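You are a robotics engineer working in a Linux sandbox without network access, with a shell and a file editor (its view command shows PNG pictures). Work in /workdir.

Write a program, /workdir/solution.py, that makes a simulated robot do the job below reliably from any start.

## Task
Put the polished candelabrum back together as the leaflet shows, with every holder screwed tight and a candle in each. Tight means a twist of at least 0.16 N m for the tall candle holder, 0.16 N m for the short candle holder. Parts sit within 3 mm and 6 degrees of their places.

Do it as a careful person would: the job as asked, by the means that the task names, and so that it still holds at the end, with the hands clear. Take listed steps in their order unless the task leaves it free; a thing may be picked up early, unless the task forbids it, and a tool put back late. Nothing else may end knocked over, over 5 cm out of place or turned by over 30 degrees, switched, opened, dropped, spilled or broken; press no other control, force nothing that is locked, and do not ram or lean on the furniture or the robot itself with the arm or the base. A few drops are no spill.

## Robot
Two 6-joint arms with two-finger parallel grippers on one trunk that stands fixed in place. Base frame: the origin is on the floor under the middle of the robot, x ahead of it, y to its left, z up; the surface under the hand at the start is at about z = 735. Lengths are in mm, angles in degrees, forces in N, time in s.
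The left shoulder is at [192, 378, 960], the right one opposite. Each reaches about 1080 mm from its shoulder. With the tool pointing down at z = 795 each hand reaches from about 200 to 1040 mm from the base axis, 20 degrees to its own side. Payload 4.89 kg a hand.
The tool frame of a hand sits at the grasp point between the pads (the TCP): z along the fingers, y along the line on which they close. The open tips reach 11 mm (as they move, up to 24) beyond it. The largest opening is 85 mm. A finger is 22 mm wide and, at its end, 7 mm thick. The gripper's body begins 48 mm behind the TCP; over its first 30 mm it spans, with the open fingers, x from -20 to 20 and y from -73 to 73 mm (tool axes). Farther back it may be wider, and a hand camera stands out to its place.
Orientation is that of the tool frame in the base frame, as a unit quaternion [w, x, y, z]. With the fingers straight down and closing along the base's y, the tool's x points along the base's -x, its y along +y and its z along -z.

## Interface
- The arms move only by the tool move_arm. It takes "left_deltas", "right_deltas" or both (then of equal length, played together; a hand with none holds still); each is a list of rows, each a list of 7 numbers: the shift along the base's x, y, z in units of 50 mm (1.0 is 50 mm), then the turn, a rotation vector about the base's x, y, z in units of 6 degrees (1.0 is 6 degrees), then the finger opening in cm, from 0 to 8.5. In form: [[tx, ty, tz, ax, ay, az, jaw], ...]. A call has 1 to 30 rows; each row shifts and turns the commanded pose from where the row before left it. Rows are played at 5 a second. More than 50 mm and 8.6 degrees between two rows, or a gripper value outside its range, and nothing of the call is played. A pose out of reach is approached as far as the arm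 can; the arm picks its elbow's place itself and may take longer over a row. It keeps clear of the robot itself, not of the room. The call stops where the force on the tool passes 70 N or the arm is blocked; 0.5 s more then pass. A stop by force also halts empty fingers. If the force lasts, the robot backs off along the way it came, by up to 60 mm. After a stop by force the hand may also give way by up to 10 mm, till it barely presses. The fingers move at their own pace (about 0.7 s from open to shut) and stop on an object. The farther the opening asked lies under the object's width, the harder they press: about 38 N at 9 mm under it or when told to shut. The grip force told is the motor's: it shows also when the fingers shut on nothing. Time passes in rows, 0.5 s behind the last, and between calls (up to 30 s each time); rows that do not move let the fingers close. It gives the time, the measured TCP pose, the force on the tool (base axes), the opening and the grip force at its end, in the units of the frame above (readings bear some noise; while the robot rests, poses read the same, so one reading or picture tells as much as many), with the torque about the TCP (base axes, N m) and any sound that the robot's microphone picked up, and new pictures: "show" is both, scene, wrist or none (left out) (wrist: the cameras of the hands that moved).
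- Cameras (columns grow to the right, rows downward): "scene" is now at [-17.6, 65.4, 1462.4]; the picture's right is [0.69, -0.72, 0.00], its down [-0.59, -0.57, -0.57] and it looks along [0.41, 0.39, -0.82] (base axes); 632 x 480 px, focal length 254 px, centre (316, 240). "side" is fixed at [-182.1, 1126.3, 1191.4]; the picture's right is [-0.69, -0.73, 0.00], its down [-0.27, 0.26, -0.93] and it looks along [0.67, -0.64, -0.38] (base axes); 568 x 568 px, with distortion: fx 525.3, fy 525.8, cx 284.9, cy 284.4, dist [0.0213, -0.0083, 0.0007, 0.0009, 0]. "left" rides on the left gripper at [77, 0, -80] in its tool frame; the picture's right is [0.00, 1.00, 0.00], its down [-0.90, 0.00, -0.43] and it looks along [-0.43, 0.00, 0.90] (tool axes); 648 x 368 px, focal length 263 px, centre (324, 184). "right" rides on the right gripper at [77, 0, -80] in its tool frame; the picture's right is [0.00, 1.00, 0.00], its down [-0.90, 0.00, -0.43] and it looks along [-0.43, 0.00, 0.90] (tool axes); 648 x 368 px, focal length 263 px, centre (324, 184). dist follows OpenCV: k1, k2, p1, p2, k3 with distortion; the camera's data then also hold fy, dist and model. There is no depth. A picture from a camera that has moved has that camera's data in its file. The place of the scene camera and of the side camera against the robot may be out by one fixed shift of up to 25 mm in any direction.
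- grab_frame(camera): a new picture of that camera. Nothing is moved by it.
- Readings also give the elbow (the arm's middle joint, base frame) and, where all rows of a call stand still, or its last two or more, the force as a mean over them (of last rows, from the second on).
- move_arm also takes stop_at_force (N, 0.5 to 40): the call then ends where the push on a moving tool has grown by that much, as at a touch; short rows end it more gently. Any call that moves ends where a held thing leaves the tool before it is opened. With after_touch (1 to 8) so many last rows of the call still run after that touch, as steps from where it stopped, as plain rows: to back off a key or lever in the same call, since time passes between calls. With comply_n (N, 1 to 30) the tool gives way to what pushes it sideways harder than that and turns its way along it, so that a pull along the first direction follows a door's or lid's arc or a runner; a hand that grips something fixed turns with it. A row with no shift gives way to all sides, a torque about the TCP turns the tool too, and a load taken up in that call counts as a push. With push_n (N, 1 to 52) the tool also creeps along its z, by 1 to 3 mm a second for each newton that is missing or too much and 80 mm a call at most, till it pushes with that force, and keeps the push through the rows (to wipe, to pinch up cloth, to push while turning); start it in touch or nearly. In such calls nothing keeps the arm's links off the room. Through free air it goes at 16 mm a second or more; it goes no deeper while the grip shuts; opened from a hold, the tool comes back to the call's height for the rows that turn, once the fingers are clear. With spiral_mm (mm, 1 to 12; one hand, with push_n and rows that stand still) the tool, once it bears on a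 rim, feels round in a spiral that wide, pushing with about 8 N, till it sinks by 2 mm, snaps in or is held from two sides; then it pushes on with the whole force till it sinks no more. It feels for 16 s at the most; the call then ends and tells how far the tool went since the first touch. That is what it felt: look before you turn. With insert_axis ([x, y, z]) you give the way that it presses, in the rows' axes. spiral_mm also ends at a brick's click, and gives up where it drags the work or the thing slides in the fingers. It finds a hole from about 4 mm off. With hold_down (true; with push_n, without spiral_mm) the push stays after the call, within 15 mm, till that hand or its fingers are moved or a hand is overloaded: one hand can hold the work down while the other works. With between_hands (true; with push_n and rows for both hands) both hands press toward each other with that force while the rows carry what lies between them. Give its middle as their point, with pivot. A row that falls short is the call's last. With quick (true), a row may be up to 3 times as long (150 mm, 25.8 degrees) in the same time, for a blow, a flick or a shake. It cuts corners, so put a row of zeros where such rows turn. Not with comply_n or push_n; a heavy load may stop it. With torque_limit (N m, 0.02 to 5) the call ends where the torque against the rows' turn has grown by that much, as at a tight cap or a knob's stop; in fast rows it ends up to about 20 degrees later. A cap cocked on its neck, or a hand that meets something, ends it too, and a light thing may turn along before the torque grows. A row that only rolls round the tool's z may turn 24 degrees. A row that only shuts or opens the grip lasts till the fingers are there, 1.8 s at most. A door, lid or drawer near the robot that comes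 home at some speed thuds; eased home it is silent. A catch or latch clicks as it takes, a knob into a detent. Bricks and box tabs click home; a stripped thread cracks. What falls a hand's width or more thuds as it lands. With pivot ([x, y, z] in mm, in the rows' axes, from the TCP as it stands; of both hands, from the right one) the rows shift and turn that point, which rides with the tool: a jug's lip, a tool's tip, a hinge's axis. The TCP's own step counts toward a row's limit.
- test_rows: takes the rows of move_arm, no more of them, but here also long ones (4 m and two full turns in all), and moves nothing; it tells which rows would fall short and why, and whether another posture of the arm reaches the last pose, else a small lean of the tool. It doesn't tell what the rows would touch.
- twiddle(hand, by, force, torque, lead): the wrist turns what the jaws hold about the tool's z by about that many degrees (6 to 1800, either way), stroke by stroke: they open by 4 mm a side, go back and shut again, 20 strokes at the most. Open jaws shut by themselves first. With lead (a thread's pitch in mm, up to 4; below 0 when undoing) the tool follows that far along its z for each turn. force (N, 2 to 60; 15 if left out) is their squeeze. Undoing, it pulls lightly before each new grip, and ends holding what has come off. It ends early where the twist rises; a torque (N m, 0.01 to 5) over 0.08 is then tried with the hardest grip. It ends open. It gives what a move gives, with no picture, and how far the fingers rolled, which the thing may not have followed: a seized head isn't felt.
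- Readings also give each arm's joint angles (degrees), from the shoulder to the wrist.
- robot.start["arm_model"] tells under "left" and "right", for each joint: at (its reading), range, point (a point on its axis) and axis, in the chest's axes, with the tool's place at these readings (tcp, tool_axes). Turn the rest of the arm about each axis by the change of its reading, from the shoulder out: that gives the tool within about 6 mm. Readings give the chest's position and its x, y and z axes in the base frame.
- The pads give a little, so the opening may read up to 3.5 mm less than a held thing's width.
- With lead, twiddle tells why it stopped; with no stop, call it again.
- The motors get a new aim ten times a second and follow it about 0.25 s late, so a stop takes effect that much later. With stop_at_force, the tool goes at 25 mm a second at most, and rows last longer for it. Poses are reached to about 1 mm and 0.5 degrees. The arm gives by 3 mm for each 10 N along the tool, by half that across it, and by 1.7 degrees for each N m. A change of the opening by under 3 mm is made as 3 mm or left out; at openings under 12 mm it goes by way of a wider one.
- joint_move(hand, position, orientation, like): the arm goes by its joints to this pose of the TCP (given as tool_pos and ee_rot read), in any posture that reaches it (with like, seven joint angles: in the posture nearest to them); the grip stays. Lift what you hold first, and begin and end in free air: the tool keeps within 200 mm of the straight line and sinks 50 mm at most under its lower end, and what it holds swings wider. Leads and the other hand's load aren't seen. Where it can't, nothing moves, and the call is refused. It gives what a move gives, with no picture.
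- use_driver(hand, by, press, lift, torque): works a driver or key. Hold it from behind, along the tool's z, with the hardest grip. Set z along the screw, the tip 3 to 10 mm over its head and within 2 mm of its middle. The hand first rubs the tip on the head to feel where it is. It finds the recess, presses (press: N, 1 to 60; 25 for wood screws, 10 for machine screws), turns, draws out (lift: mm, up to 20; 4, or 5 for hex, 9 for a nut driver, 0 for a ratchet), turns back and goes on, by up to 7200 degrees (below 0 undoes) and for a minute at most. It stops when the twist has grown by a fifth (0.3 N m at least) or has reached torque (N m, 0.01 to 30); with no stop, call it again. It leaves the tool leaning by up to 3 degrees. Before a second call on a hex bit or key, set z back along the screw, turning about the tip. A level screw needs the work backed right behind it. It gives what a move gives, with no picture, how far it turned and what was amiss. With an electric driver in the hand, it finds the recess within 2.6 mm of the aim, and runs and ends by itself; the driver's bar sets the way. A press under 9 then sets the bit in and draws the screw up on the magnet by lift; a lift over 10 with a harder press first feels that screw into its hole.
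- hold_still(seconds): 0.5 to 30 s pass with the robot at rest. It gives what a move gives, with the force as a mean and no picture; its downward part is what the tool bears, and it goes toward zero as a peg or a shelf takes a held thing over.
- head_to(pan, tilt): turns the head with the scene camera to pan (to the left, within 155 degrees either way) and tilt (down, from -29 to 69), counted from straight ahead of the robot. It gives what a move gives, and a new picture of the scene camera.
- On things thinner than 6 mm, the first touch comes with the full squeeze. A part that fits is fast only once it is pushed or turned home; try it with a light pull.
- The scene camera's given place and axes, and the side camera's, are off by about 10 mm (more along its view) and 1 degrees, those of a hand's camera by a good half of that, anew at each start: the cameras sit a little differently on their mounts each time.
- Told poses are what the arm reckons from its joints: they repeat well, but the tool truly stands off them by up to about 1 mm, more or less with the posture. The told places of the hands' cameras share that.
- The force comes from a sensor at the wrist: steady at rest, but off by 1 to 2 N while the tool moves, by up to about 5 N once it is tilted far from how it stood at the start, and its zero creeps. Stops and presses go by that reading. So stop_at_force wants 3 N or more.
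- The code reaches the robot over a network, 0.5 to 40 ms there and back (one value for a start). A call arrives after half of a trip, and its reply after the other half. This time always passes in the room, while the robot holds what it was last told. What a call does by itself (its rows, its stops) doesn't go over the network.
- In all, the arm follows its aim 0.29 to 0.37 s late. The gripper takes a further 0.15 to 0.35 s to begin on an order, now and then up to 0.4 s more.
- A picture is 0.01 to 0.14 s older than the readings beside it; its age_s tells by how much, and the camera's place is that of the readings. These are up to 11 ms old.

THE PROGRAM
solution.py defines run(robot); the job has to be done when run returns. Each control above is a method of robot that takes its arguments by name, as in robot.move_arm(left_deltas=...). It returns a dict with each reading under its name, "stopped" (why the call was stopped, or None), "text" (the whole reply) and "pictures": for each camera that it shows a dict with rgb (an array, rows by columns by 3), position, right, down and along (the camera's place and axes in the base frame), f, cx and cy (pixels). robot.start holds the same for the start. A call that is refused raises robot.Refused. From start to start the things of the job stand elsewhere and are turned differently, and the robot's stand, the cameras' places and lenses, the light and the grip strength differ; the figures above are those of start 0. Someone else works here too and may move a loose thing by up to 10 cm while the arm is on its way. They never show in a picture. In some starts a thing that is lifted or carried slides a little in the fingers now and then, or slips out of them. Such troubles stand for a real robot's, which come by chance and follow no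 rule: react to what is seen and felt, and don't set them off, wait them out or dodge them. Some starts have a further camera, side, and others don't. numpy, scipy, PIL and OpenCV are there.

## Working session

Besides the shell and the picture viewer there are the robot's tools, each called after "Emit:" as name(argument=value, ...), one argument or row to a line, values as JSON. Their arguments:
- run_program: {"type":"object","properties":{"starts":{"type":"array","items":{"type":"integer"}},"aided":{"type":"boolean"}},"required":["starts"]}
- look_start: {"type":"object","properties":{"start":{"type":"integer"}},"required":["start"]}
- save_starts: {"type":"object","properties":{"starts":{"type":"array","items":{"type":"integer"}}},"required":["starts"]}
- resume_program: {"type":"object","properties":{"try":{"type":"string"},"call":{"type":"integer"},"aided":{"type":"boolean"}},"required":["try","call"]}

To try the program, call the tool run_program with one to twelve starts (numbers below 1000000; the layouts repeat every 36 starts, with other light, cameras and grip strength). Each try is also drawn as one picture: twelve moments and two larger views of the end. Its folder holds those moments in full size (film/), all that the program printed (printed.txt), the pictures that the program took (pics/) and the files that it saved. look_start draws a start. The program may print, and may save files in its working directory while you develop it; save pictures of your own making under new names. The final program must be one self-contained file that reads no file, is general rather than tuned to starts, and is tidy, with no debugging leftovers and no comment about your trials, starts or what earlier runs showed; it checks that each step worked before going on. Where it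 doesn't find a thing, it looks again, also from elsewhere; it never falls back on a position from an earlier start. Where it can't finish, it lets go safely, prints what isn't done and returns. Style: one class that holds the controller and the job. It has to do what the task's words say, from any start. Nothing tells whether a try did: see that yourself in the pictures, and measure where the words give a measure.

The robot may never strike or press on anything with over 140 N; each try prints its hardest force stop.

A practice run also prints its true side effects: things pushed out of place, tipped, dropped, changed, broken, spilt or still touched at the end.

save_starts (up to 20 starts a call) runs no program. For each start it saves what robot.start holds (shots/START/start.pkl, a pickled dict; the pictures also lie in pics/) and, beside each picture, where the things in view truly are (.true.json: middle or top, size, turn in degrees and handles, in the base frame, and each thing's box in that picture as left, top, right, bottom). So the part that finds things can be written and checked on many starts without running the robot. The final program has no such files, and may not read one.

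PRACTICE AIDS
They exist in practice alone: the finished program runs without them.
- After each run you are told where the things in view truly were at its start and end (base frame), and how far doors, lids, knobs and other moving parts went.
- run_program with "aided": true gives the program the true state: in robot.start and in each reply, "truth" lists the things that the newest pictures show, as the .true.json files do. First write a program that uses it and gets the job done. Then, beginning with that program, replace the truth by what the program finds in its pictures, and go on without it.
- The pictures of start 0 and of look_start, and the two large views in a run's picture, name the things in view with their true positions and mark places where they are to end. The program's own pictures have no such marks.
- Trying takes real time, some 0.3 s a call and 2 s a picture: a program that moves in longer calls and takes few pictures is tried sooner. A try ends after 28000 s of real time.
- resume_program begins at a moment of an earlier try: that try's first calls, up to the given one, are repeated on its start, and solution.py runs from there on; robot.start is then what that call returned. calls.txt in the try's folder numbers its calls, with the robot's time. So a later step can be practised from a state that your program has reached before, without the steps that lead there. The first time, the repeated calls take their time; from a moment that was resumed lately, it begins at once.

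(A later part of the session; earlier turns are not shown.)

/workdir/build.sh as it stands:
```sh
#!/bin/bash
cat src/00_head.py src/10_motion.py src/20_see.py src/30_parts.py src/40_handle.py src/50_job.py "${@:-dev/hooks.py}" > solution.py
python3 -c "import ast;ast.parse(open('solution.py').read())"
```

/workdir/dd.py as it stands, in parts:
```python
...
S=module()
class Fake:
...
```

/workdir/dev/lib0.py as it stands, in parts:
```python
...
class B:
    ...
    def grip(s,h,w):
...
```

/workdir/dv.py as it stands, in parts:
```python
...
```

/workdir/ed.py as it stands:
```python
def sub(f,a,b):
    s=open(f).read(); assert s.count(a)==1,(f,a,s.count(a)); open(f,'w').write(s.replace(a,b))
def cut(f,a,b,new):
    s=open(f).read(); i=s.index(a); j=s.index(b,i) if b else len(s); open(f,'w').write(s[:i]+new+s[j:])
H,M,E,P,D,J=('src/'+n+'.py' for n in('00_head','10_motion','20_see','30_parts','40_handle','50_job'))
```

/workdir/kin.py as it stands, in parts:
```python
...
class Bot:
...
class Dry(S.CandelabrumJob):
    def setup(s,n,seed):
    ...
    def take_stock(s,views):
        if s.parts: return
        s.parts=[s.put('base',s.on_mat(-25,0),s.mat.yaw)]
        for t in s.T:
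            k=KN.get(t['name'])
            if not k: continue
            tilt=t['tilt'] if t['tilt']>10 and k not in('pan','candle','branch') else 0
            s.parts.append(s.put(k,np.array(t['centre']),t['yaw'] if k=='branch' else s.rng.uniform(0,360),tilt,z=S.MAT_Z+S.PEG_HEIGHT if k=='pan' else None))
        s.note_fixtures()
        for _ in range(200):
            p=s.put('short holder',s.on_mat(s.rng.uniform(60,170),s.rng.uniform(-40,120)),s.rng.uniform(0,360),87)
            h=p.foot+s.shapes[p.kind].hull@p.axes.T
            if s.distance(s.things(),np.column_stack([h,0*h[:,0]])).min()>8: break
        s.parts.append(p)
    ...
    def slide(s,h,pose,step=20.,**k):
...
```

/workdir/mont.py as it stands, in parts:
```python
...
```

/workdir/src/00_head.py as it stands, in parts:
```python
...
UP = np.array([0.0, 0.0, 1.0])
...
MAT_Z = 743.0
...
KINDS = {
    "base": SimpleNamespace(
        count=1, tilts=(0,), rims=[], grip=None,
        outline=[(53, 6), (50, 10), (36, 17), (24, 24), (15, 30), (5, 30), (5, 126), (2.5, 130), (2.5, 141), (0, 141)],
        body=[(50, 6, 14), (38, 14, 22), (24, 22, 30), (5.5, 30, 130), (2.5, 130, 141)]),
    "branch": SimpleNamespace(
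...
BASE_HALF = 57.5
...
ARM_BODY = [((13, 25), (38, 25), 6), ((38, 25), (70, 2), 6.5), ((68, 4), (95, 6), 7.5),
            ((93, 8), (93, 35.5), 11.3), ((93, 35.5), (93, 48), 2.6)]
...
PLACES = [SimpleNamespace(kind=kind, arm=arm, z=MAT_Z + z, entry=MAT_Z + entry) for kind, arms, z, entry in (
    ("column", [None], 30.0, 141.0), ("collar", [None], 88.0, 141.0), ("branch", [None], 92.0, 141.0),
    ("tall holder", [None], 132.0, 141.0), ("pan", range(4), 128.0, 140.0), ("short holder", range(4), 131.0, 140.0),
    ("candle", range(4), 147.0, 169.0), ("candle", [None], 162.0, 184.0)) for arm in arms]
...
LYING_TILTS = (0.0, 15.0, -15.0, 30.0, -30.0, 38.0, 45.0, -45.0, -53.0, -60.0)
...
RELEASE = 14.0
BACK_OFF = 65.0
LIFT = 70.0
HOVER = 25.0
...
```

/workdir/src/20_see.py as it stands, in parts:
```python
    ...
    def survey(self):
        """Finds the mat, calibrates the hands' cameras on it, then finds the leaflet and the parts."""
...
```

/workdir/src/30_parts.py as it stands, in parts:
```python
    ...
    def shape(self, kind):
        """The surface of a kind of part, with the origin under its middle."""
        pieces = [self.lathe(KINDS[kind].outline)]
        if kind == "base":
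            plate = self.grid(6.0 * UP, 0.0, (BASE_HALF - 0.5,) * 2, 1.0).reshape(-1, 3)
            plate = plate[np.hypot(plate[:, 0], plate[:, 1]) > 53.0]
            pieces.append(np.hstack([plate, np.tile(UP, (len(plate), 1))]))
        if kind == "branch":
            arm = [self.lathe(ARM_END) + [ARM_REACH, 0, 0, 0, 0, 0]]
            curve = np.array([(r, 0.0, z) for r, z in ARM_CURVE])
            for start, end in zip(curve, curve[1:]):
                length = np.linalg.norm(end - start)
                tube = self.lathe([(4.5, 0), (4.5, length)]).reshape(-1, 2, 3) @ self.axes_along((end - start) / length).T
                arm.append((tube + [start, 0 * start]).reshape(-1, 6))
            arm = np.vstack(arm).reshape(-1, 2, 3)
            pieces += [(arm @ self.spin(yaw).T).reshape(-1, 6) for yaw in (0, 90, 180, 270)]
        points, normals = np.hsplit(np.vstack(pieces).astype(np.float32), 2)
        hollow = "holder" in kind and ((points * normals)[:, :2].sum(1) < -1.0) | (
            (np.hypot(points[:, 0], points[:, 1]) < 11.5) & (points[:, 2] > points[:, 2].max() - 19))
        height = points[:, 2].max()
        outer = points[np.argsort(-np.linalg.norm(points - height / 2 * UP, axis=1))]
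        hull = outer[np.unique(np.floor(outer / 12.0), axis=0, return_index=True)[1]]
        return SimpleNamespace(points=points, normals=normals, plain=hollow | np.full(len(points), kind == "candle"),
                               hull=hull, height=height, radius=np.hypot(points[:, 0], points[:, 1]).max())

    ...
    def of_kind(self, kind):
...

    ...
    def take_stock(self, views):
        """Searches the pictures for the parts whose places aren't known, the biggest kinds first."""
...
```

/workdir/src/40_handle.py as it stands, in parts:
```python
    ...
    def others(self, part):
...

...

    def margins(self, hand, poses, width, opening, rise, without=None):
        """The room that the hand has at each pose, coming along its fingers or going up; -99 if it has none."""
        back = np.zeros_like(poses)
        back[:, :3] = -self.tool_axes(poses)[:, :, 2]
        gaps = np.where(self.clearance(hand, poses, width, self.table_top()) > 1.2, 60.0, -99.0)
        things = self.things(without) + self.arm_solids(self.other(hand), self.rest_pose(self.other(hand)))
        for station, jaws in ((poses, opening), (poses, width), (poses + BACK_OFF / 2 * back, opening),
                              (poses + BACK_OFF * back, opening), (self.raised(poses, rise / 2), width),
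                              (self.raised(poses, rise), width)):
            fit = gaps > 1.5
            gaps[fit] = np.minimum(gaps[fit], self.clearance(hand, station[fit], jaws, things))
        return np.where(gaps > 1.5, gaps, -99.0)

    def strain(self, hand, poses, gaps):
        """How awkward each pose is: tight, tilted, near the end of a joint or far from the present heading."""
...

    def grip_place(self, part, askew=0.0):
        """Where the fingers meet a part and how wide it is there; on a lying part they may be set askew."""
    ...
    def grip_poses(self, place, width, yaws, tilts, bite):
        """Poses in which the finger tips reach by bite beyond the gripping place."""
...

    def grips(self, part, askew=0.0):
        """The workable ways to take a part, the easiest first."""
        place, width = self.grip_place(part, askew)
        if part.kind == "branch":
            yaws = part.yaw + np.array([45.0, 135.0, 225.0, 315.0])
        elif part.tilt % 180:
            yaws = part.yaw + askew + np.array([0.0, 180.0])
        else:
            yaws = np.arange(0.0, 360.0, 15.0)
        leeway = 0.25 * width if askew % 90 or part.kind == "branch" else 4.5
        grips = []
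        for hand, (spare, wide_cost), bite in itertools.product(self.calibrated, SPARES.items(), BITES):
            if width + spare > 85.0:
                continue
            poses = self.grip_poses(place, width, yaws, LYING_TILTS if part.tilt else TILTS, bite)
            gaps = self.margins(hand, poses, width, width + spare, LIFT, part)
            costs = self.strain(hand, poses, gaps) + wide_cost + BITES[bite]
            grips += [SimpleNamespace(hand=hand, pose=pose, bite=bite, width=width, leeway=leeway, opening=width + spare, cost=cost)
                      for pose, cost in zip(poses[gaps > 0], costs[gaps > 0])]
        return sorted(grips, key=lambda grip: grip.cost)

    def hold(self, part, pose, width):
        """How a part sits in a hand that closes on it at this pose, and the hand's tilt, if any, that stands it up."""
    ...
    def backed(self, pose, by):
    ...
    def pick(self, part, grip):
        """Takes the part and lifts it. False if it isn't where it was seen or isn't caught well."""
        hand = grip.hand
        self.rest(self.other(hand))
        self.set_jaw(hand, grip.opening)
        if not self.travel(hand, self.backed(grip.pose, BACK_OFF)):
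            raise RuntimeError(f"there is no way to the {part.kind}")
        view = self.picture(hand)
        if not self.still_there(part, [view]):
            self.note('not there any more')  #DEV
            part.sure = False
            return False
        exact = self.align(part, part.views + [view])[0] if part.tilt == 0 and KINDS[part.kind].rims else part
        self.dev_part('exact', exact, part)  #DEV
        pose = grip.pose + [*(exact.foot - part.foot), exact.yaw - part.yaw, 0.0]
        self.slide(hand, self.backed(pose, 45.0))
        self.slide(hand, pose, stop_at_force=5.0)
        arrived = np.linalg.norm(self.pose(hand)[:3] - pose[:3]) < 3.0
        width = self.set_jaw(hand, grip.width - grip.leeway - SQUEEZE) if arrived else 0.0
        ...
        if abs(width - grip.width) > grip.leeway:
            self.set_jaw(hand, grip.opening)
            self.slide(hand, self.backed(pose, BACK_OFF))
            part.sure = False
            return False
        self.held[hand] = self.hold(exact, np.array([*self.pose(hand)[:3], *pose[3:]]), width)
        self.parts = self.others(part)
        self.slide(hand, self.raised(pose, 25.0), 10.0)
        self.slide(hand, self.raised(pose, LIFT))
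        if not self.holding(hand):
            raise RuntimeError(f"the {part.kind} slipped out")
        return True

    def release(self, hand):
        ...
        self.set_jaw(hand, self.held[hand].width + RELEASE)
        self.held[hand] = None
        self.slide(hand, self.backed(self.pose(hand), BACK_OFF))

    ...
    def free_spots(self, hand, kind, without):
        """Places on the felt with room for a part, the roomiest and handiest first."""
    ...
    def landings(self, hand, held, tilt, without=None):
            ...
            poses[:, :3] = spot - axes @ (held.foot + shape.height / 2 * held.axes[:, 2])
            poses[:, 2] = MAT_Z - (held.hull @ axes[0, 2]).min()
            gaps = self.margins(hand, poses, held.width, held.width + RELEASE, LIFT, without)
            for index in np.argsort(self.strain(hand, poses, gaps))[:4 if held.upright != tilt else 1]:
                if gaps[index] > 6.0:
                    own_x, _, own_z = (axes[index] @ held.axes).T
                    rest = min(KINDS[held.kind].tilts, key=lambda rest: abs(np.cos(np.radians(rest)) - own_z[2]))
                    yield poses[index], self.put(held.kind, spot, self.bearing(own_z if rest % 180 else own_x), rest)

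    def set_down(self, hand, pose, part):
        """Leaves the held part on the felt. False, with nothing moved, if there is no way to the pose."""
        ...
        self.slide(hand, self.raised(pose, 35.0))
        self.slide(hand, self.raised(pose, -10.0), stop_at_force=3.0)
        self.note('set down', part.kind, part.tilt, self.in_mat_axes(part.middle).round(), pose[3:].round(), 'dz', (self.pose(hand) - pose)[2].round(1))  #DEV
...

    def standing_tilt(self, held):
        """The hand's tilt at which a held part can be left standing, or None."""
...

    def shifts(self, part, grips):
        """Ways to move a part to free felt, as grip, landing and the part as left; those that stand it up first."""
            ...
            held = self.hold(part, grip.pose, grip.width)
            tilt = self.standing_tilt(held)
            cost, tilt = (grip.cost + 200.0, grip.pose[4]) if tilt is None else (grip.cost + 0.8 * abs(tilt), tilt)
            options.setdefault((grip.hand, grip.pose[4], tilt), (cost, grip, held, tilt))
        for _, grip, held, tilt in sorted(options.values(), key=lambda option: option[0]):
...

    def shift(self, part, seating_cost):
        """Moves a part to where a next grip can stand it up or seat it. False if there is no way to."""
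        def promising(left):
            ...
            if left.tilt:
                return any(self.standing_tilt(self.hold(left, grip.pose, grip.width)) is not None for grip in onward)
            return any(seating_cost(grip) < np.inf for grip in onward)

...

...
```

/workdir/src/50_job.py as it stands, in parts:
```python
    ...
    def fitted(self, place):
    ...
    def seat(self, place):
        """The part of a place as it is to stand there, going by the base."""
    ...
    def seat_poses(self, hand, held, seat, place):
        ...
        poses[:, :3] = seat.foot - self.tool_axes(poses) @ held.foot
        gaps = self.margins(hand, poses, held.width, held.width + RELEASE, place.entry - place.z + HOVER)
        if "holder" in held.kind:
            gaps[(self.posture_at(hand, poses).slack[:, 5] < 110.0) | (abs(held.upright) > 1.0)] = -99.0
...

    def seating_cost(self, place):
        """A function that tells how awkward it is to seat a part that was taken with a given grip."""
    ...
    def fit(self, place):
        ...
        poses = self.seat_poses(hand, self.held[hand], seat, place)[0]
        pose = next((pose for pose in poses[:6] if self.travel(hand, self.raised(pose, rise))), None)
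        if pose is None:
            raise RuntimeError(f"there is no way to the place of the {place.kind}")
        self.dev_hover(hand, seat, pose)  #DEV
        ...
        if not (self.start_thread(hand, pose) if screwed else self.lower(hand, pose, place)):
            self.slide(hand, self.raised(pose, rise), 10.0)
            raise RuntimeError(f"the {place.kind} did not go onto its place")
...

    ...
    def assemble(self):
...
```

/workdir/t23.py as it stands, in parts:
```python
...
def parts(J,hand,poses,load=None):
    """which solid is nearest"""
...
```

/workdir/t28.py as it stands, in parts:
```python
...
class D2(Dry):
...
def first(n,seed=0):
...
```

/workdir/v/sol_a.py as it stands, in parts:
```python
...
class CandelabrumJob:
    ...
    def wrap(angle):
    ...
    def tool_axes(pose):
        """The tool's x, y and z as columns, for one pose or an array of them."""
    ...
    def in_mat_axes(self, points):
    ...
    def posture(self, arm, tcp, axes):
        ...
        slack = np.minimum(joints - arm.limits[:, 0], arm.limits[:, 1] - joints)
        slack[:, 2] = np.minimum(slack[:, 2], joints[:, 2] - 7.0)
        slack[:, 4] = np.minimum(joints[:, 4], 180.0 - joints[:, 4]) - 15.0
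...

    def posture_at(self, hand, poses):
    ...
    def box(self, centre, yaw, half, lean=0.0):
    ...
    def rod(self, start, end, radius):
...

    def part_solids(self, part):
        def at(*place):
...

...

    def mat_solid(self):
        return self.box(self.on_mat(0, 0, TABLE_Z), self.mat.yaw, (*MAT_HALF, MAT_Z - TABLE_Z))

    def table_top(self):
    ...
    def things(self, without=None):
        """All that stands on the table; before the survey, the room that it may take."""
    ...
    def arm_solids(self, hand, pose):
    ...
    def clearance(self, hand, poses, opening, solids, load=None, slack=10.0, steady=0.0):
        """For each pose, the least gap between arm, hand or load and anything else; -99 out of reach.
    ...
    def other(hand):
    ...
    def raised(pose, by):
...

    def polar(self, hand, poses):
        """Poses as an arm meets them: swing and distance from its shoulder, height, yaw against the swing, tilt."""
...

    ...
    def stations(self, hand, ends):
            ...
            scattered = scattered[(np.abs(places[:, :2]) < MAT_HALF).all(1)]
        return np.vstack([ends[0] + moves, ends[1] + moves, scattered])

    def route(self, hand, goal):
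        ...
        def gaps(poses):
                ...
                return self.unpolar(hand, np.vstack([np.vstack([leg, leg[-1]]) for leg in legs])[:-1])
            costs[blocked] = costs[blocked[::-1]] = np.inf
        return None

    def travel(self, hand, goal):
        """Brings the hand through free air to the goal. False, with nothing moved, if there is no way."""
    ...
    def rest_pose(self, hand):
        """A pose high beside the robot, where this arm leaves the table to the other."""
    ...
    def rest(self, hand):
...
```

```bash
cd /workdir; python3 - <<'E'
from ed import *
sub(D,"options.setdefault((grip.hand, grip.pose[4], tilt),","options.setdefault((grip.hand, grip.pose[4], grip.bite, tilt),")
E
./build.sh; export OMP_NUM_THREADS=1; cat > t30.py <<'E'
from t28 import *
J=first(4); print([l for l in J.log if l.startswith('=====')][-1])
pl=next(p for p in S.PLACES if not J.fitted(p)); seat=J.seat(pl); print(seat.foot, J.in_mat_axes(seat.foot))
gp,w=J.grip_place(seat)
for h in S.HANDS:
    pose=J.grip_poses(gp,w,[0],[0],8.5)[0]; held=J.hold(seat,pose,w)
    poses=np.array([[0,0,0,y,0.] for y in range(0,360,15)]); poses[:,:3]=seat.foot-J.tool_axes(poses)@held.foot
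    print(h,J.margins(h,poses,w,w+14,34).round()); print(J.posture_at(h,poses).slack.min(0).round(),J.posture_at(h,J.raised(poses,65)).slack.min(0).round())
E
(timeout 500 python3 t28.py 10 14 > v/t1.txt 2>&1 &); timeout 500 python3 t30.py; cat v/t1.txt | cut -c1-300
```

```text
===== short holder 1
[859.18  46.18 874.  ] [-25.  93. 874.]
left [-99. -99. -99. -99. -99. -99. -99. -99. -99. -99. -99. -99. -99. -99. -99. -99. -99. -99. -99. -99. -99. -99. -99. -99.]
[154.  49.  18. 155.  75.  -4.] [154.  44.  -0. 141.  75.  -4.]
right [-99. -99. -99. -99. -99. -99. -99. -99. -99. -99. -99. -99. -99. -99. -99. -99. -99. -99. -99. -99. -99. -99. -99. -99.]
[148.  36.  -7. 142.  75.   2.] [148.  40.  -7. 138.  75.   2.]
```

```bash
cd /workdir; cat v/t1.txt | cut -c1-200; python3 - <<'E'
from ed import *
sub(M,"joints[:, 2] - 7.0)","1.2 * (joints[:, 2] - 3.0))")
sub(M,'''    def polar(self''','''    def within_reach(self, hand, pose, goal):
        """The goal, or the last pose on the straight way to it that the arm can still take."""
        way = np.linspace(pose, goal, 20)
        return way[np.cumprod(self.posture_at(hand, way[1:]).slack.min(1) > 10.0).sum()]

    def polar(self''')
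sub(D,"def margins(self, hand, poses, width, opening, rise, without=None):","def margins(self, hand, poses, width, opening, rise=LIFT, retreat=BACK_OFF, without=None):")
sub(D,'''(poses + BACK_OFF / 2 * back, opening),
                              (poses + BACK_OFF * back, opening),''','''(poses + retreat / 2 * back, opening),
                              (poses + retreat * back, opening),''')
sub(D,"width + spare, LIFT, part)","width + spare, without=part)")
sub(D,"held.width + RELEASE, LIFT, without)","held.width + RELEASE, without=without)")
sub(D,'''        self.held[hand] = None
        self.slide(hand, self.backed(self.pose(hand), BACK_OFF))''','''        self.held[hand], pose = None, self.pose(hand)
        self.slide(hand, self.within_reach(hand, pose, self.backed(pose, BACK_OFF)))''')
sub(J,"place.entry - place.z + HOVER)\n        if \"holder\"","place.entry - place.z + 10.0, retreat)\n        if \"holder\"")
sub(J,"        gaps = self.margins(hand, poses, held.width,","        retreat = 22.0 if \"holder\" in held.kind else BACK_OFF\n        gaps = self.margins(hand, poses, held.width,")
sub(J,'''        pose = next((pose for pose in poses[:6] if self.travel(hand, self.raised(pose, rise))), None)
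        if pose is None:
            raise''','''        for pose in poses[:6]:
            hover = self.within_reach(hand, pose, self.raised(pose, rise))
            if self.travel(hand, hover):
                break
        else:
            raise''')
sub(J,"self.slide(hand, self.raised(pose, rise), 10.0)","self.slide(hand, np.array([*pose[:2], *hover[2:]]), 10.0)")
E
./build.sh; export OMP_NUM_THREADS=1; (timeout 570 python3 kin.py 10 14 > v/t1.txt 2>&1 &); timeout 570 python3 kin.py 4 | cut -c1-200; sleep 20; cat v/t1.txt | cut -c1-300
```

```text
======= 10 pick candle right [330.   0.] bite 12.0 open 38.9 cost 0 w 20.9 0.1 [0. 0. 0.] mat [740. -37.   0.] -45
Traceback (most recent call last):
  File "/workdir/t28.py", line 27, in <module>
    h,g,st=J.bad; e=np.array([st,g]); print(h,e,J.polar(h,e)); parts(J,h,e); N=names(J)
           ^^^^^
AttributeError: 'D2' object has no attribute 'bad'
4 fitted 17 cal ['left', 'right'] picks 25 maxcost 72 looks 103 none 1 noroute 0 t 791 cpu 129 []
```

```bash
cd /workdir; cat v/t1.txt | cut -c1-200; pkill -f kin.py; pkill -f t28.py; export OMP_NUM_THREADS=1; cat > t31.py <<'E'
from t28 import *
import cProfile,pstats
class D3(D2):
    def shift(s,part,c):
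        if part.kind==sys.argv[2].replace('_',' '): s.shifted=(part,c); raise Stop
        return Dry.shift(s,part,c)
J=D3(Bot(int(sys.argv[1]))); J.setup(int(sys.argv[1]),0)
try: J.assemble()
except Stop: pass
p,c=J.shifted; print(p.kind,J.in_mat_axes(p.middle).round(),p.middle.round(),p.tilt,round(J.wrap(p.yaw-J.mat.yaw)),'leaflet',J.in_mat_axes(J.leaflet.centre).round())
pr=cProfile.Profile(); pr.enable()
for a in S.ASKEW:
    t=time.time(); g=J.grips(p,a); t1=time.time()-t; sh=list(S.itertools.islice(J.shifts(p,g),8)); print(a,len(g),sorted({(x.hand[0],int(x.pose[4]),x.bite) for x in g})[:8],round(t1,2),len(sh),[(J.in_mat_axes(l.middle)[:2].round(),l.tilt) for _,_,l in sh[:2]],round(time.time()-t,1),flush=True)
pr.disable(); pstats.Stats(pr).sort_stats('cumtime').print_stats(14)
E
(timeout 300 python3 t31.py 12 tall_holder > v/t1.txt 2>&1 &); timeout 300 python3 t31.py 14 collar | cut -c1-250 | grep -v "^$"; sleep 30; head -9 v/t1.txt | cut -c1-250
```

```text
10 fitted 17 cal ['left', 'right'] picks 26 maxcost 171 looks 105 none 0 noroute 0 t 821 cpu 182 []
14 fitted 1 cal ['left', 'right'] picks 1 maxcost 25 looks 25 none 0 noroute 0 t 96 cpu 8 ['TROUBLE there is no way to take the collar', 'EXC Traceback (most recent call last):\n  File "/workdir/kin.p
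collar [-174.  -15.  750.] [276. 432. 750.] 22 -129 leaflet [368. -21. 872.]
0.0 0 [] 0.36 0 [] 0.4
90.0 0 [] 0.36 0 [] 0.4
20.0 0 [] 0.35 0 [] 0.4
-20.0 0 [] 0.37 0 [] 0.4
70.0 0 [] 0.35 0 [] 0.4
-70.0 0 [] 0.37 0 [] 0.4
45.0 0 [] 0.34 0 [] 0.3
-45.0 0 [] 0.44 0 [] 0.4
         4500612 function calls in 2.959 seconds
   Ordered by: cumulative time
   List reduced from 138 to 14 due to restriction <14>
   ncalls  tottime  percall  cumtime  percall filename:lineno(function)
        8    0.009    0.001    2.958    0.370 /workdir/solution.py:1299(grips)
      128    0.008    0.000    2.876    0.022 /workdir/solution.py:1265(margins)
     1024    0.020    0.000    1.419    0.001 /workdir/solution.py:326(clearance)
      128    0.007    0.000    1.373    0.011 /workdir/solution.py:511(rest_pose)
    14676    0.065    0.000    1.303    0.000 /workdir/solution.py:258(rod)
      256    0.004    0.000    1.267    0.005 /workdir/solution.py:298(things)
     4480    0.024    0.000    1.264    0.000 /workdir/solution.py:279(part_solids)
    14676    0.061    0.000    1.181    0.000 /workdir/solution.py:149(axes_along)
      894    0.484    0.001    0.802    0.001 /workdir/solution.py:263(distance)
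     1280    0.005    0.000    0.538    0.000 /workdir/solution.py:219(posture_at)
     1280    0.087    0.000    0.491    0.000 /workdir/solution.py:186(posture)
tall holder [217.  83. 749.] [1023. -132.  749.] 81 -165 leaflet [342.  90. 872.]
0.0 2 [('r', -30, 3.5)] 0.45 8 [(array([  16., -359.]), 82), (array([  16., -359.]), 82)] 0.7
90.0 0 [] 0.35 0 [] 0.4
20.0 6 [('r', -30, 3.5), ('r', -30, 6.0), ('r', -30, 8.5)] 0.48 8 [(array([  16., -359.]), 82), (array([  16., -359.]), 82)] 1.2
-20.0 0 [] 0.32 0 [] 0.3
70.0 0 [] 0.35 0 [] 0.3
-70.0 0 [] 0.31 0 [] 0.3
45.0 6 [('r', 30, 3.5), ('r', 30, 6.0), ('r', 30, 8.5)] 0.48 8 [(array([  16., -359.]), 82), (array([  16., -359.]), 82)] 1.2
-45.0 0 [] 0.31 0 [] 0.3
```

```bash
cd /workdir; export OMP_NUM_THREADS=1; cat > t32.py <<'E'
from t28 import *
J=Dry(Bot(14)); J.setup(14,0); J.survey(); J.take_stock([]); p=J.of_kind('collar')[0]; J.parts=J.others(p)
print([ (t['name'],t['centre'],t['tilt'],t['yaw']) for t in J.T if 'collar' in t['name']])
pl,w=J.grip_place(p)
for h in S.HANDS:
    J.rest(J.other(h))
    P=J.grip_poses(pl,w,np.arange(0,360,15.),S.LYING_TILTS,6.0); sl=J.posture_at(h,P).slack.min(1); P=P[sl>10]
    g=J.clearance(h,P,w+9,J.things()+J.arm_solids(J.other(h),J.rest_pose(J.other(h)))); o=np.argsort(-g)[:6]; print(h,len(P),P[o,3:].tolist(),g[o]); parts(J,h,P[o])
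    print(J.margins(h,P,w,w+9).max())
E
python3 t32.py; python3 - <<'E'
import cv2,glob
f=sorted(glob.glob('/workdir/shots/14/pics/*.png')); print(f)
ims=[cv2.imread(x) for x in f if 'scene' in x or 'side' in x]
ims=[cv2.resize(i,(i.shape[1]*568//i.shape[0],568)) for i in ims]
import numpy as np; cv2.imwrite('/workdir/v/a.png',np.hstack(ims))
E
```

```text
[('round collar', [276.0, 432.0, 748.0], 22, -135.0)]
left 61 [[330.0, -30.0], [90.0, -45.0], [135.0, 30.0], [45.0, -30.0], [315.0, -30.0], [60.0, -30.0]] [42.57 40.82 40.58 40.58 40.58 39.47]
   table hand [16. 13. 16. 16. 16. 16.] links [60. 60. 60. 60. 60. 60.] [0 0 0 0 0 0]
   mat hand [8. 5. 8. 8. 8. 8.] links [60. 60. 60. 60. 60. 60.] [0 0 0 0 0 0]
   upper [142.  48. 148.  82. 148.  65.] slack [[155. 102.  15. 136.  54. 134.]
 [100. 102.  11. 152.  61. 160.]
 [160. 102.  12. 129.  51.  46.]
 [127. 102.  15. 147.  74. 173.]
 [160. 102.  12. 129.  51. 124.]
 [120.  99.  12. 146.  70. 166.]]
-99.0
right 137 [[135.0, 45.0], [315.0, -53.0], [150.0, 38.0], [135.0, 38.0], [300.0, -53.0], [315.0, -60.0]] [23.56 21.5  20.88 16.13 14.09 12.22]
   table hand [13. 11. 14. 14. 11. 10.] links [60. 60. 60. 60. 60. 60.] [0 0 0 0 0 0]
   mat hand [5. 3. 6. 6. 3. 2.] links [60. 60. 60. 60. 59. 60.] [ 0  0  0  0 15  0]
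   th6 hand [22. 15. 25. 28. 17.  9.] links [60. 60. 60. 60. 60. 60.] [0 0 0 0 0 0]
   th7 hand [26. 20. 28. 31. 23. 13.] links [60. 60. 60. 60. 60. 60.] [0 0 0 0 0 0]
   th8 hand [34. 28. 37. 40. 35. 22.] links [60. 60. 60. 60. 60. 60.] [0 0 0 0 0 0]
   th11 hand [25. 18. 26. 31. 18. 12.] links [60. 60. 60. 60. 60. 60.] [0 0 0 0 0 0]
   th38 hand [28. 32. 60. 36. 20. 26.] links [60. 60. 60. 60. 55. 54.] [ 0  0  0  0 17 17]
   th46 hand [60. 60. 60. 60. 60. 60.] links [60. 34. 60. 60. 53. 12.] [ 0 15  0  0 15 15]
   arm5 hand [35. 26. 26. 20. 18. 41.] links [60. 60. 60. 60. 60. 60.] [0 0 0 0 0 0]
   upper [374. 368. 385. 378. 342. 362.] slack [[115.  49.  62. 136.  31.  99.]
 [117.  47.  64. 132.  23.  72.]
 [114.  46.  49. 159.  37.  80.]
 [114.  50.  60. 140.  38.  99.]
 [116.  48.  72. 107.  28.  48.]
 [118.  45.  64. 129.  16.  72.]]
-99.0
['/workdir/shots/14/pics/000_left.png', '/workdir/shots/14/pics/000_right.png', '/workdir/shots/14/pics/000_scene.png', '/workdir/shots/14/pics/000_side.png']
```

View /workdir/v/a.png

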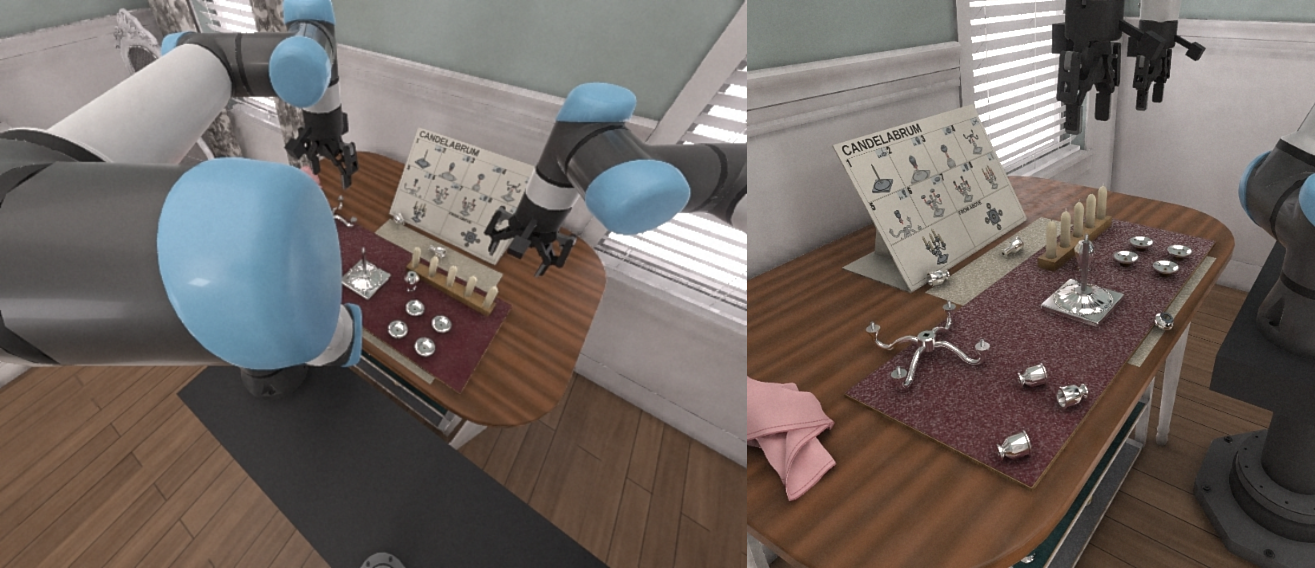

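```bash
cd /workdir; python3 - <<'E'
from ed import *
cut(M,"    def part_solids(self, part):","    def mat_solid(",'''    def enclosure(self, kind):
        """The solids that enclose a kind of part, in its own axes."""
        solids = [self.rod(low * UP, high * UP, radius) for radius, low, high in KINDS[kind].body]
        if kind == "base":
            solids.append(self.box(3.0 * UP, 0.0, (BASE_HALF, BASE_HALF, 3.0)))
        if kind == "branch":
            solids += [self.rod(r0 * out + z0 * UP, r1 * out + z1 * UP, radius)
                       for out in map(self.heading, (0, 90, 180, 270)) for (r0, z0), (r1, z1), radius in ARM_BODY]
        return solids

    def part_solids(self, part):
        return [SimpleNamespace(centre=part.foot + part.axes @ solid.centre, axes=part.axes @ solid.axes,
                                half=solid.half, round=solid.round) for solid in self.shapes[part.kind].solids]

''')
sub(P,"hull=hull, height=height, radius=np.hypot(points[:, 0], points[:, 1]).max())","hull=hull, solids=self.enclosure(kind), height=height,\n                               radius=np.hypot(points[:, 0], points[:, 1]).max())")
sub(D,'''    def grips(self, part, askew=0.0):
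        """The workable ways to take a part, the easiest first."""''','''    def grips(self, part, askew=0.0, cramped=False):
        """The workable ways to take a part, the easiest first; failing all others, those with a short approach."""
        rise, retreat = (30.0, 35.0) if cramped else (LIFT, BACK_OFF)''')
sub(D,"width + spare, without=part)","width + spare, rise, retreat, part)")
sub(D,"leeway=leeway, opening=width + spare, cost=cost)","leeway=leeway,\n                                      opening=width + spare, rise=rise, retreat=retreat, cost=cost + 60.0 * cramped)")
sub(D,"        return sorted(grips, key=lambda grip: grip.cost)","        return sorted(grips, key=lambda grip: grip.cost) if grips or cramped else self.grips(part, askew, True)")
sub(D,"self.travel(hand, self.backed(grip.pose, BACK_OFF))","self.travel(hand, self.backed(grip.pose, grip.retreat))")
sub(D,"self.backed(pose, 45.0))","self.backed(pose, 0.7 * grip.retreat))")
sub(D,"            self.slide(hand, self.backed(pose, BACK_OFF))\n            part.sure","            self.slide(hand, self.backed(pose, grip.retreat))\n            part.sure")
sub(D,"self.slide(hand, self.raised(pose, LIFT))\n        if not self.holding","self.slide(hand, self.raised(pose, grip.rise))\n        if not self.holding")
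E
./build.sh; export OMP_NUM_THREADS=1; python3 -c "
from dd import *
J=S.CandelabrumJob(Fake(14)); print(J.arms['left'])"; (timeout 400 python3 kin.py 12 > v/t1.txt 2>&1 &); timeout 400 python3 kin.py 14 | cut -c1-200; grep -A3 "= collar" v/kin14_0.txt; sleep 30; cat v/t1.txt | cut -c1-300
```

```text
namespace(root=array([ 60.1, 420.1, 960.1]), tool=np.float64(242.0200351418326), knuckle=np.float64(99.99633393916561), upper=np.float64(424.96967727611457), fore=np.float64(391.9616080824307), offsets=array([-137.98,   -6.99, -134.05]), side=np.float64(1.0), bend=np.float64(1.0), flip=np.float64(-1.0), senses=array([-1.,  1.,  1., -1.,  1., -1.]), limits=array([[-170.,  170.],
       [ -95.,  112.],
       [   2.,  164.],
       [ -66.,  273.],
       [-170.,  170.],
       [-175.,  175.]]), zeros=array([  90.01,   -0.01,    0.01,   90.01,  180.  , -179.99]))
14 fitted 1 cal ['left', 'right'] picks 1 maxcost 25 looks 25 none 0 noroute 0 t 96 cpu 7 ['TROUBLE there is no way to take the collar', 'EXC Traceback (most recent call last):\n  File "/workdir/kin.p
===== collar None
TROUBLE there is no way to take the collar
===== collar None
EXC Traceback (most recent call last):
  File "/workdir/kin.py", line 75, in dry
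    try: J.assemble()
12 fitted 3 cal ['left', 'right'] picks 4 maxcost 54 looks 35 none 0 noroute 1 t 225 cpu 14 ['TROUBLE there is no way to the tall holder', 'EXC Traceback (most recent call last):\n  File "/workdir/kin.py", line 75, in dry\n    try: J.assemble()\n         ~~~~~~~~~~^^\n  File "/workdir/solution.py", 
```

```bash
cd /workdir; export OMP_NUM_THREADS=1; cat > t32.py <<'E'
from t28 import *
J=Dry(Bot(14)); J.setup(14,0); J.survey(); J.take_stock([]); p=J.of_kind('collar')[0]; J.parts=J.others(p)
pl,w=J.grip_place(p)
for h in S.HANDS:
    J.rest(J.other(h))
    P=J.grip_poses(pl,w,np.arange(0,360,15.),S.LYING_TILTS,6.0); sl=J.posture_at(h,P).slack.min(1); P=P[sl>10]
    th=J.things()+J.arm_solids(J.other(h),J.rest_pose(J.other(h)))
    g=J.clearance(h,P,w+9,th); o=np.argsort(-g)[:10]; P=P[o]; print(h,P[:,3:].tolist())
    B=lambda d:np.array([J.backed(q,d) for q in P])
    for nm,Q in (('at',P),('b35',B(35)),('b65',B(65)),('r30',J.raised(P,30)),('r70',J.raised(P,70))): print(nm,J.clearance(h,Q,w+9,th).round(),J.posture_at(h,Q).slack.min(1).round(),J.posture_at(h,Q).slack.argmin(1))
    print(J.margins(h,P,w,w+9,30,35))
for a in S.ASKEW:
    g=J.grips(p,a); print(a,[(x.hand[0],x.pose[3:].round(),x.bite) for x in g[:3]],len(list(S.itertools.islice(J.shifts(p,g),8))))
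E
python3 t32.py; python3 t28.py 12 | cut -c1-250
```

```text
left [[330.0, -30.0], [90.0, -45.0], [135.0, 30.0], [45.0, -30.0], [315.0, -30.0], [60.0, -30.0], [90.0, -53.0], [150.0, 30.0], [75.0, -45.0], [90.0, -60.0]]
at [43. 41. 41. 41. 41. 39. 38. 36. 34. 34.] [15. 11. 12. 15. 12. 12. 14. 15. 16. 18.] [2 2 2 2 2 2 2 2 2 2]
b35 [33. 47. 34. 32. 34. 37. 50. 33. 48. 45.] [19. 14. 16. 19. 16. 16. 18. 19. 20. 22.] [2 2 2 2 2 2 2 2 2 2]
b65 [23. 56. 32. 23. 32. 36. 60. 23. 60. 48.] [22. 18. 19. 22. 19. 19. 22. 22. 24. 25.] [2 2 2 2 2 2 2 2 2 2]
r30 [43. 31. 44. 47. 44. 44. 43. 47. 53. 53.] [16. 12. 13. 16. 13. 14. 15. 16. 17. 18.] [2 2 2 2 2 2 2 2 2 2]
r70 [47. 24. 49. 52. 49. 45. 35. 48. 52. 46.] [19. 14. 16. 19. 16. 17. 17. 19. 19. 19.] [2 2 2 2 2 2 2 2 2 2]
[-99. -99. -99. -99. -99. -99. -99. -99. -99. -99.]
right [[135.0, 45.0], [315.0, -53.0], [150.0, 38.0], [135.0, 38.0], [300.0, -53.0], [315.0, -60.0], [165.0, 30.0], [330.0, -53.0], [120.0, 38.0], [330.0, -45.0]]
at [24. 21. 21. 16. 14. 12. 10.  9.  9.  8.] [31. 23. 37. 38. 28. 16. 33. 23. 42. 30.] [4 4 4 4 4 4 2 4 4 4]
b35 [25. 28. 20. 29. 19. 10. 13.  4. 23. 11.] [31. 22. 37. 38. 27. 15. 31. 23. 41. 30.] [4 4 4 4 4 4 2 4 4 4]
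b65 [30. 36.  7. 28. 36. 19. 18. -0. 40.  0.] [30. 22. 37. 38. 27. 15. 29. 23. 41. 31.] [4 4 4 4 4 4 2 4 4 4]
r30 [25. 21. 18. 12. 14. 25.  7. 23.  3.  8.] [31. 23. 37. 38. 28. 16. 33. 23. 42. 30.] [4 4 4 4 4 4 2 4 4 4]
r70 [22. 17. 16. 10.  9. 29.  4. 23.  2.  4.] [31. 23. 37. 38. 28. 16. 31. 23. 42. 30.] [4 4 4 4 4 4 2 4 4 4]
[-99. -99. -99. -99. -99. -99. -99. -99. -99. -99.]
0.0 [] 0
90.0 [] 0
20.0 [] 0
-20.0 [] 0
70.0 [] 0
-70.0 [] 0
45.0 [] 0
-45.0 [('l', array([366., -30.]), 6.0), ('l', array([366., -30.]), 6.0), ('l', array([366., -30.]), 3.5)] 0
======= 12 TROUBLE there is no way to the tall holder mat [811. -37.   0.] -45
right [[1002.92 -149.86  828.5  -138.34  -19.5 ]
 [ 973.25 -103.37  824.85  150.08  -30.  ]] [[  15.99  980.79  828.5  -154.34  -19.5 ]
 [  19.13  966.52  824.85  130.95  -30.  ]]
   th41 hand [60.  6.] links [60. 60.] [0 0]
   th42 hand [60.  7.] links [60. 60.] [0 0]
   upper [388. 386.] slack [[165.  36.  17. 162.  64.  30.]
 [154.  39.  28. 149.  54.  37.]]
{0: 'leaflet', 1: 'peg', 5: 'rack', 6: 'base', 12: 'pan', 16: 'candle', 21: 'short holder', 27: 'column', 32: 'collar', 35: 'short holder', 37: 'branch', 58: 'tall holder'}
```

```bash
cd /workdir; python3 - <<'E'
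from ed import *
sub(M,'''        return np.vstack([ends[0] + moves, ends[1] + moves, scattered])''','''        hubs = ends * [1, 0, 0, 1, 0] + [0.0, 540.0, 1130.0, 0.0, 0.0]
        return np.vstack([ends[0] + moves, ends[1] + moves, hubs, 0.7 * ends + 0.3 * hubs, 0.4 * ends + 0.6 * hubs, scattered])''')
sub(M,'''            costs[blocked] = costs[blocked[::-1]] = np.inf
''','''            costs[blocked] = costs[blocked[::-1]] = np.inf
            costs[list(blocked)] += 0.5
''')
sub('kin.py',"t['yaw'] if k=='branch' else s.rng.uniform(0,360),tilt","t['yaw'] if k=='branch' else s.rng.uniform(0,360) if not 0<tilt<75 else s.mat.yaw+s.rng.uniform(-8,8)+(180 if s.in_mat_axes(np.array(t['centre']))[0]<0 else 0),tilt")
E
./build.sh; export OMP_NUM_THREADS=1; (timeout 400 python3 kin.py 12 > v/t1.txt 2>&1 &); timeout 400 python3 kin.py 14 | cut -c1-200; grep -A3 "= collar" v/kin14_0.txt; sleep 10; cat v/t1.txt | cut -c1-300
```

```text
14 fitted 1 cal ['left', 'right'] picks 1 maxcost 25 looks 25 none 0 noroute 0 t 96 cpu 9 ['TROUBLE there is no way to take the collar', 'EXC Traceback (most recent call last):\n  File "/workdir/kin.p
===== collar None
TROUBLE there is no way to take the collar
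===== collar None
EXC Traceback (most recent call last):
  File "/workdir/kin.py", line 75, in dry
    try: J.assemble()
```

```bash
cd /workdir; export OMP_NUM_THREADS=1; cat > t32.py <<'E'
from t28 import *
J=Dry(Bot(14)); J.setup(14,0); J.survey(); J.take_stock([]); p=J.of_kind('collar')[0]; print(p.middle,p.yaw,p.tilt)
pl,w=J.grip_place(p)
for h in S.HANDS:
  for b in (6,3.5):
    P=J.grip_poses(pl,w,[p.yaw,p.yaw+180],S.LYING_TILTS,b); print(h,b,J.posture_at(h,P).slack.min(1).round()); print('   ',J.clearance(h,P,w,J.table_top()).round(1))
for a in S.ASKEW:
    g=J.grips(p,a); print(a,[(x.hand[0],x.pose[3:].round(),x.bite) for x in g[:3]],len(list(S.itertools.islice(J.shifts(p,g),8))))
E
python3 t32.py; cat v/t1.txt | cut -c1-200
```

```text
[276.   432.   748.86] 182.26107969261062 22
left 6 [-5.  7. -1. 16. -1. 12.  9. -1. -1. -1. -5. -1.  7. -1. 18. -1. -1. 28. 33. 37.]
    [-99.  -99.  -99.    1.6 -99.    0.6 -99.  -99.  -99.  -99.  -99.  -99.  -99.  -99.    1.6 -99.  -99.   -0.1  -0.7  -0.8]
left 3.5 [-5.  7. -1. 15. -1. 12.  9. -1. -1. -1. -5. -1.  7. -1. 18. -1. -1. 28. 33. 38.]
    [-99.  -99.  -99.    2.9 -99.    1.5 -99.  -99.  -99.  -99.  -99.  -99.  -99.  -99.    2.9 -99.  -99.    0.3  -0.9  -1.8]
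right 6 [37. 26. 44. -4. 45. -4. -4. 32. 24. 17. 37. 44. 26. 45. -4. 39. 32. -4. -4. -4.]
    [   2.5    3.5    3.5  -99.   -41.8  -99.   -99.   -93.  -116.3 -116.9    2.5    3.5    3.5  -41.8  -99.   -69.4  -93.   -99.   -99.   -99. ]
right 3.5 [37. 26. 44. -4. 46. -4. -4. 32. 24. 17. 37. 44. 26. 46. -4. 39. 32. -4. -4. -4.]
    [   4.     3.2    5.9  -99.   -42.8  -99.   -99.   -94.8 -118.2 -114.9    4.     5.9    3.2  -42.8  -99.   -70.9  -94.8  -99.   -99.   -99. ]
0.0 [('l', array([362., -30.]), 6.0), ('l', array([362., -30.]), 6.0), ('l', array([362., -30.]), 3.5)] 0
90.0 [] 0
20.0 [] 0
-20.0 [] 0
70.0 [] 0
-70.0 [] 0
45.0 [] 0
-45.0 [] 0
```

```bash
cd /workdir; python3 - <<'E'
from ed import *
cut(D,"    def standing_tilt(self, held):","    def shift(self, part",'''    def standing_tilts(self, held):
        """The hand's tilts at which a held part comes to stand once it is let go; upside down, to lie."""
        if held.upright is None:
            return []
        leeway = 78.0 if held.tilt > 150.0 else 22.0 if held.kind == "collar" else 4.0
        tilts = np.clip([held.upright, held.upright - 20.0 * np.sign(held.upright)], min(LYING_TILTS), max(LYING_TILTS))
        return [float(tilt) for tilt in tilts if abs(held.upright - tilt) < leeway]

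    def shifts(self, part, grips):
        """Ways to move a part to free felt, as grip, landing and the part as left; those that stand it up first."""
        options = {}
        for grip in grips:
            held = self.hold(part, grip.pose, grip.width)
            costs = {tilt: 0.8 * abs(tilt) + 2.0 * abs(held.upright - tilt) for tilt in self.standing_tilts(held)}
            for tilt, cost in {grip.pose[4]: 200.0, **costs}.items():
                options.setdefault((grip.hand, grip.pose[4], grip.bite, tilt), (grip.cost + cost, grip, held, tilt))
        for _, grip, held, tilt in sorted(options.values(), key=lambda option: option[0]):
            for pose, left in itertools.islice(self.landings(grip.hand, held, tilt, part), 8):
                yield grip, pose, left

''')
sub(D,"any(self.standing_tilt(self.hold(left, grip.pose, grip.width)) is not None for grip in onward)","any(self.standing_tilts(self.hold(left, grip.pose, grip.width)) for grip in onward)")
sub(D,"poses[:, 2] = MAT_Z - (held.hull @ axes[0, 2]).min()","poses[:, 2] = MAT_Z + 2.0 - (held.hull @ axes[0, 2]).min()")
sub(D,'''            for index in np.argsort(self.strain(hand, poses, gaps))[:4 if held.upright != tilt else 1]:
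                if gaps[index] > 6.0:
                    own_x, _, own_z = (axes[index] @ held.axes).T
                    rest = min(KINDS[held.kind].tilts, key=lambda rest: abs(np.cos(np.radians(rest)) - own_z[2]))
''','''            lean = np.degrees(np.arccos(np.clip(axes[0, 2] @ held.axes[:, 2], -1.0, 1.0)))
            rest = min(KINDS[held.kind].tilts, key=lambda rest: abs(lean - rest))
            for index in np.argsort(self.strain(hand, poses, gaps))[:4 if rest else 1]:
                if gaps[index] > 6.0:
                    own_x, _, own_z = (axes[index] @ held.axes).T
''')
sub(D,"self.raised(pose, -10.0), stop_at_force=3.0)","self.raised(pose, -12.0), stop_at_force=3.0)")
sub(J,'''                tilt = self.standing_tilt(held)
                landings = self.landings(hand, held, self.pose(hand)[4] if tilt is None else tilt)
                if not any(self.set_down(hand, pose, part) for pose, part in landings):''','''                if not any(self.set_down(hand, pose, part) for tilt in self.standing_tilts(held) + [self.pose(hand)[4]]
                           for pose, part in self.landings(hand, held, tilt)):''')
E
./build.sh; export OMP_NUM_THREADS=1; cat v/t1.txt | cut -c1-200;  timeout 400 python3 kin.py 14 | cut -c1-200; grep -A3 "= collar" v/kin14_0.txt;  cat v/t1.txt | cut -c1-300
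```

```text
14 fitted 1 cal ['left', 'right'] picks 1 maxcost 25 looks 25 none 0 noroute 0 t 96 cpu 9 ['TROUBLE there is no way to take the collar', 'EXC Traceback (most recent call last):\n  File "/workdir/kin.p
===== collar None
TROUBLE there is no way to take the collar
===== collar None
EXC Traceback (most recent call last):
  File "/workdir/kin.py", line 75, in dry
    try: J.assemble()
```

```bash
cd /workdir; export OMP_NUM_THREADS=1; cat > t32.py <<'E'
from t28 import *
J=Dry(Bot(14)); J.setup(14,0); J.survey(); J.take_stock([]); p=J.of_kind('collar')[0]; print(p.middle,p.yaw,p.tilt)
g=J.grips(p); c=J.seating_cost(S.PLACES[1])
for x in g:
    h=J.hold(p,x.pose,x.width); print(x.hand,x.pose,x.bite,h.upright,J.standing_tilts(h),[len(list(J.landings(x.hand,h,t,p))) for t in J.standing_tilts(h)+[x.pose[4]]])
for gr,pose,left in list(J.shifts(p,g))[:3]:
    J.parts=J.others(p)+[left]; o=J.grips(left); print(pose,left.tilt,len(o),sorted({(x.hand,x.pose[4],x.bite,c(x)) for x in o})[:40]); J.parts=J.others(left)+[p]
E
python3 t32.py; cat v/t1.txt | cut -c1-200; tail -5 v/kin12_0.txt | cut -c1-200; ps aux | grep kin.py | head -3
```

```text
[276.   432.   748.86] 182.26107969261062 22
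left [284.64 432.34 763.83 362.26 -30.  ] 6.0 -52.0 [-52.0, -32.0] [0, 0, 0]
left [284.64 432.34 763.83 362.26 -30.  ] 6.0 -52.0 [-52.0, -32.0] [0, 0, 0]
left [285.89 432.39 766.   362.26 -30.  ] 3.5 -52.0 [-52.0, -32.0] [0, 0, 0]
left [285.89 432.39 766.   362.26 -30.  ] 3.5 -52.0 [-52.0, -32.0] [0, 0, 0]
    ~~~~~~~~~~~~^^
  File "/workdir/kin.py", line 27, in recover
    if any(l.startswith("TROUBLE") for l in s.log): raise KeyError("stop")
                                                    ^^^^^^^^^^^^^^^^^^^^^^
KeyError: 'stop'
agent     6086  0.0  0.0   7696  3240 ?        S    22:20   0:00 timeout 400 python3 kin.py 12
agent     6160  0.0  0.0   4320  2648 ?        S    22:21   0:00 grep kin.py
```

```bash
cd /workdir; export OMP_NUM_THREADS=1; cat >> t32.py <<'E'
print(J.in_mat_axes(np.array(J.free_spots('left','collar',p)))[:,:2].round().tolist())
om=J.margins
def mm(hand,poses,w,o,**k):
    r=om(hand,poses,w,o,**k); print(poses[0].round(),J.clearance(hand,poses,w,J.table_top()).round(),r.round()); return r
J.margins=mm; list(J.landings('left',h,-30.,p))
E
python3 t32.py | tail -26 | head -5 | cut -c1-400
```

```text
[276.   432.   748.86] 182.26107969261062 22
left [284.64 432.34 763.83 362.26 -30.  ] 6.0 -52.0 [-52.0, -32.0] [0, 0, 0]
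left [284.64 432.34 763.83 362.26 -30.  ] 6.0 -52.0 [-52.0, -32.0] [0, 0, 0]
left [285.89 432.39 766.   362.26 -30.  ] 3.5 -52.0 [-52.0, -32.0] [0, 0, 0]
left [285.89 432.39 766.   362.26 -30.  ] 3.5 -52.0 [-52.0, -32.0] [0, 0, 0]
```

```bash
cd /workdir; export OMP_NUM_THREADS=1; python3 t32.py | sed -n 6,9p | cut -c1-400
```

```text
[[-13.0, 347.0], [-73.0, -358.0], [2.0, -358.0], [62.0, 182.0], [-58.0, 317.0], [32.0, 317.0], [32.0, -313.0], [32.0, -223.0], [122.0, 122.0], [-13.0, 287.0], [-13.0, 197.0], [-118.0, 302.0], [-118.0, 167.0], [-118.0, -328.0], [-73.0, -223.0]]
[447. 794. 769.   0. -30.] [  1.   1.   1.   1.   1.   1.   1.   1. -99.   1.   1.   1.] [-99. -99. -99. -99. -99. -99. -99. -99. -99. -99. -99. -99.]
[387.  89. 769.   0. -30.] [  1.   1.   1.   1.   1. -99.   1.   1.   1.   1.   1.   1.] [-99. -99. -99. -99. -99. -99. -99. -99. -99. -99. -99. -99.]
[462.  89. 769.   0. -30.] [  1.   1.   1.   1.   1. -99.   1.   1.   1.   1.   1.   1.] [-99. -99. -99. -99. -99. -99. -99. -99. -99. -99. -99. -99.]
```

```bash
cd /workdir; python3 - <<'E'
from ed import *
sub(D,"poses[:, 2] = MAT_Z + 2.0 - (held.hull @ axes[0, 2]).min()","poses[:, 2] = MAT_Z + 2.0 - ((held.foot + shape.points @ held.axes.T) @ axes[0, 2]).min()")
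E
./build.sh; export OMP_NUM_THREADS=1; timeout 400 python3 kin.py 14 | cut -c1-200; grep -A3 "= collar" v/kin14_0.txt;  cat v/t1.txt | cut -c1-300
```

```text
14 fitted 17 cal ['left', 'right'] picks 25 maxcost 142 looks 103 none 0 noroute 0 t 667 cpu 104 []
===== collar None
pick collar left [362. -30.] bite 6.0 open 52.3 cost 142 w 34.3 0.1 [ 0. -0.  0.]
set down collar 0 [-13. 347. 753.] [330. -32.] dz -2.0
locate left [0. 0. 0.] 0.0 0.7
12 fitted 17 cal ['left', 'right'] picks 24 maxcost 154 looks 101 none 0 noroute 0 t 799 cpu 123 []
```

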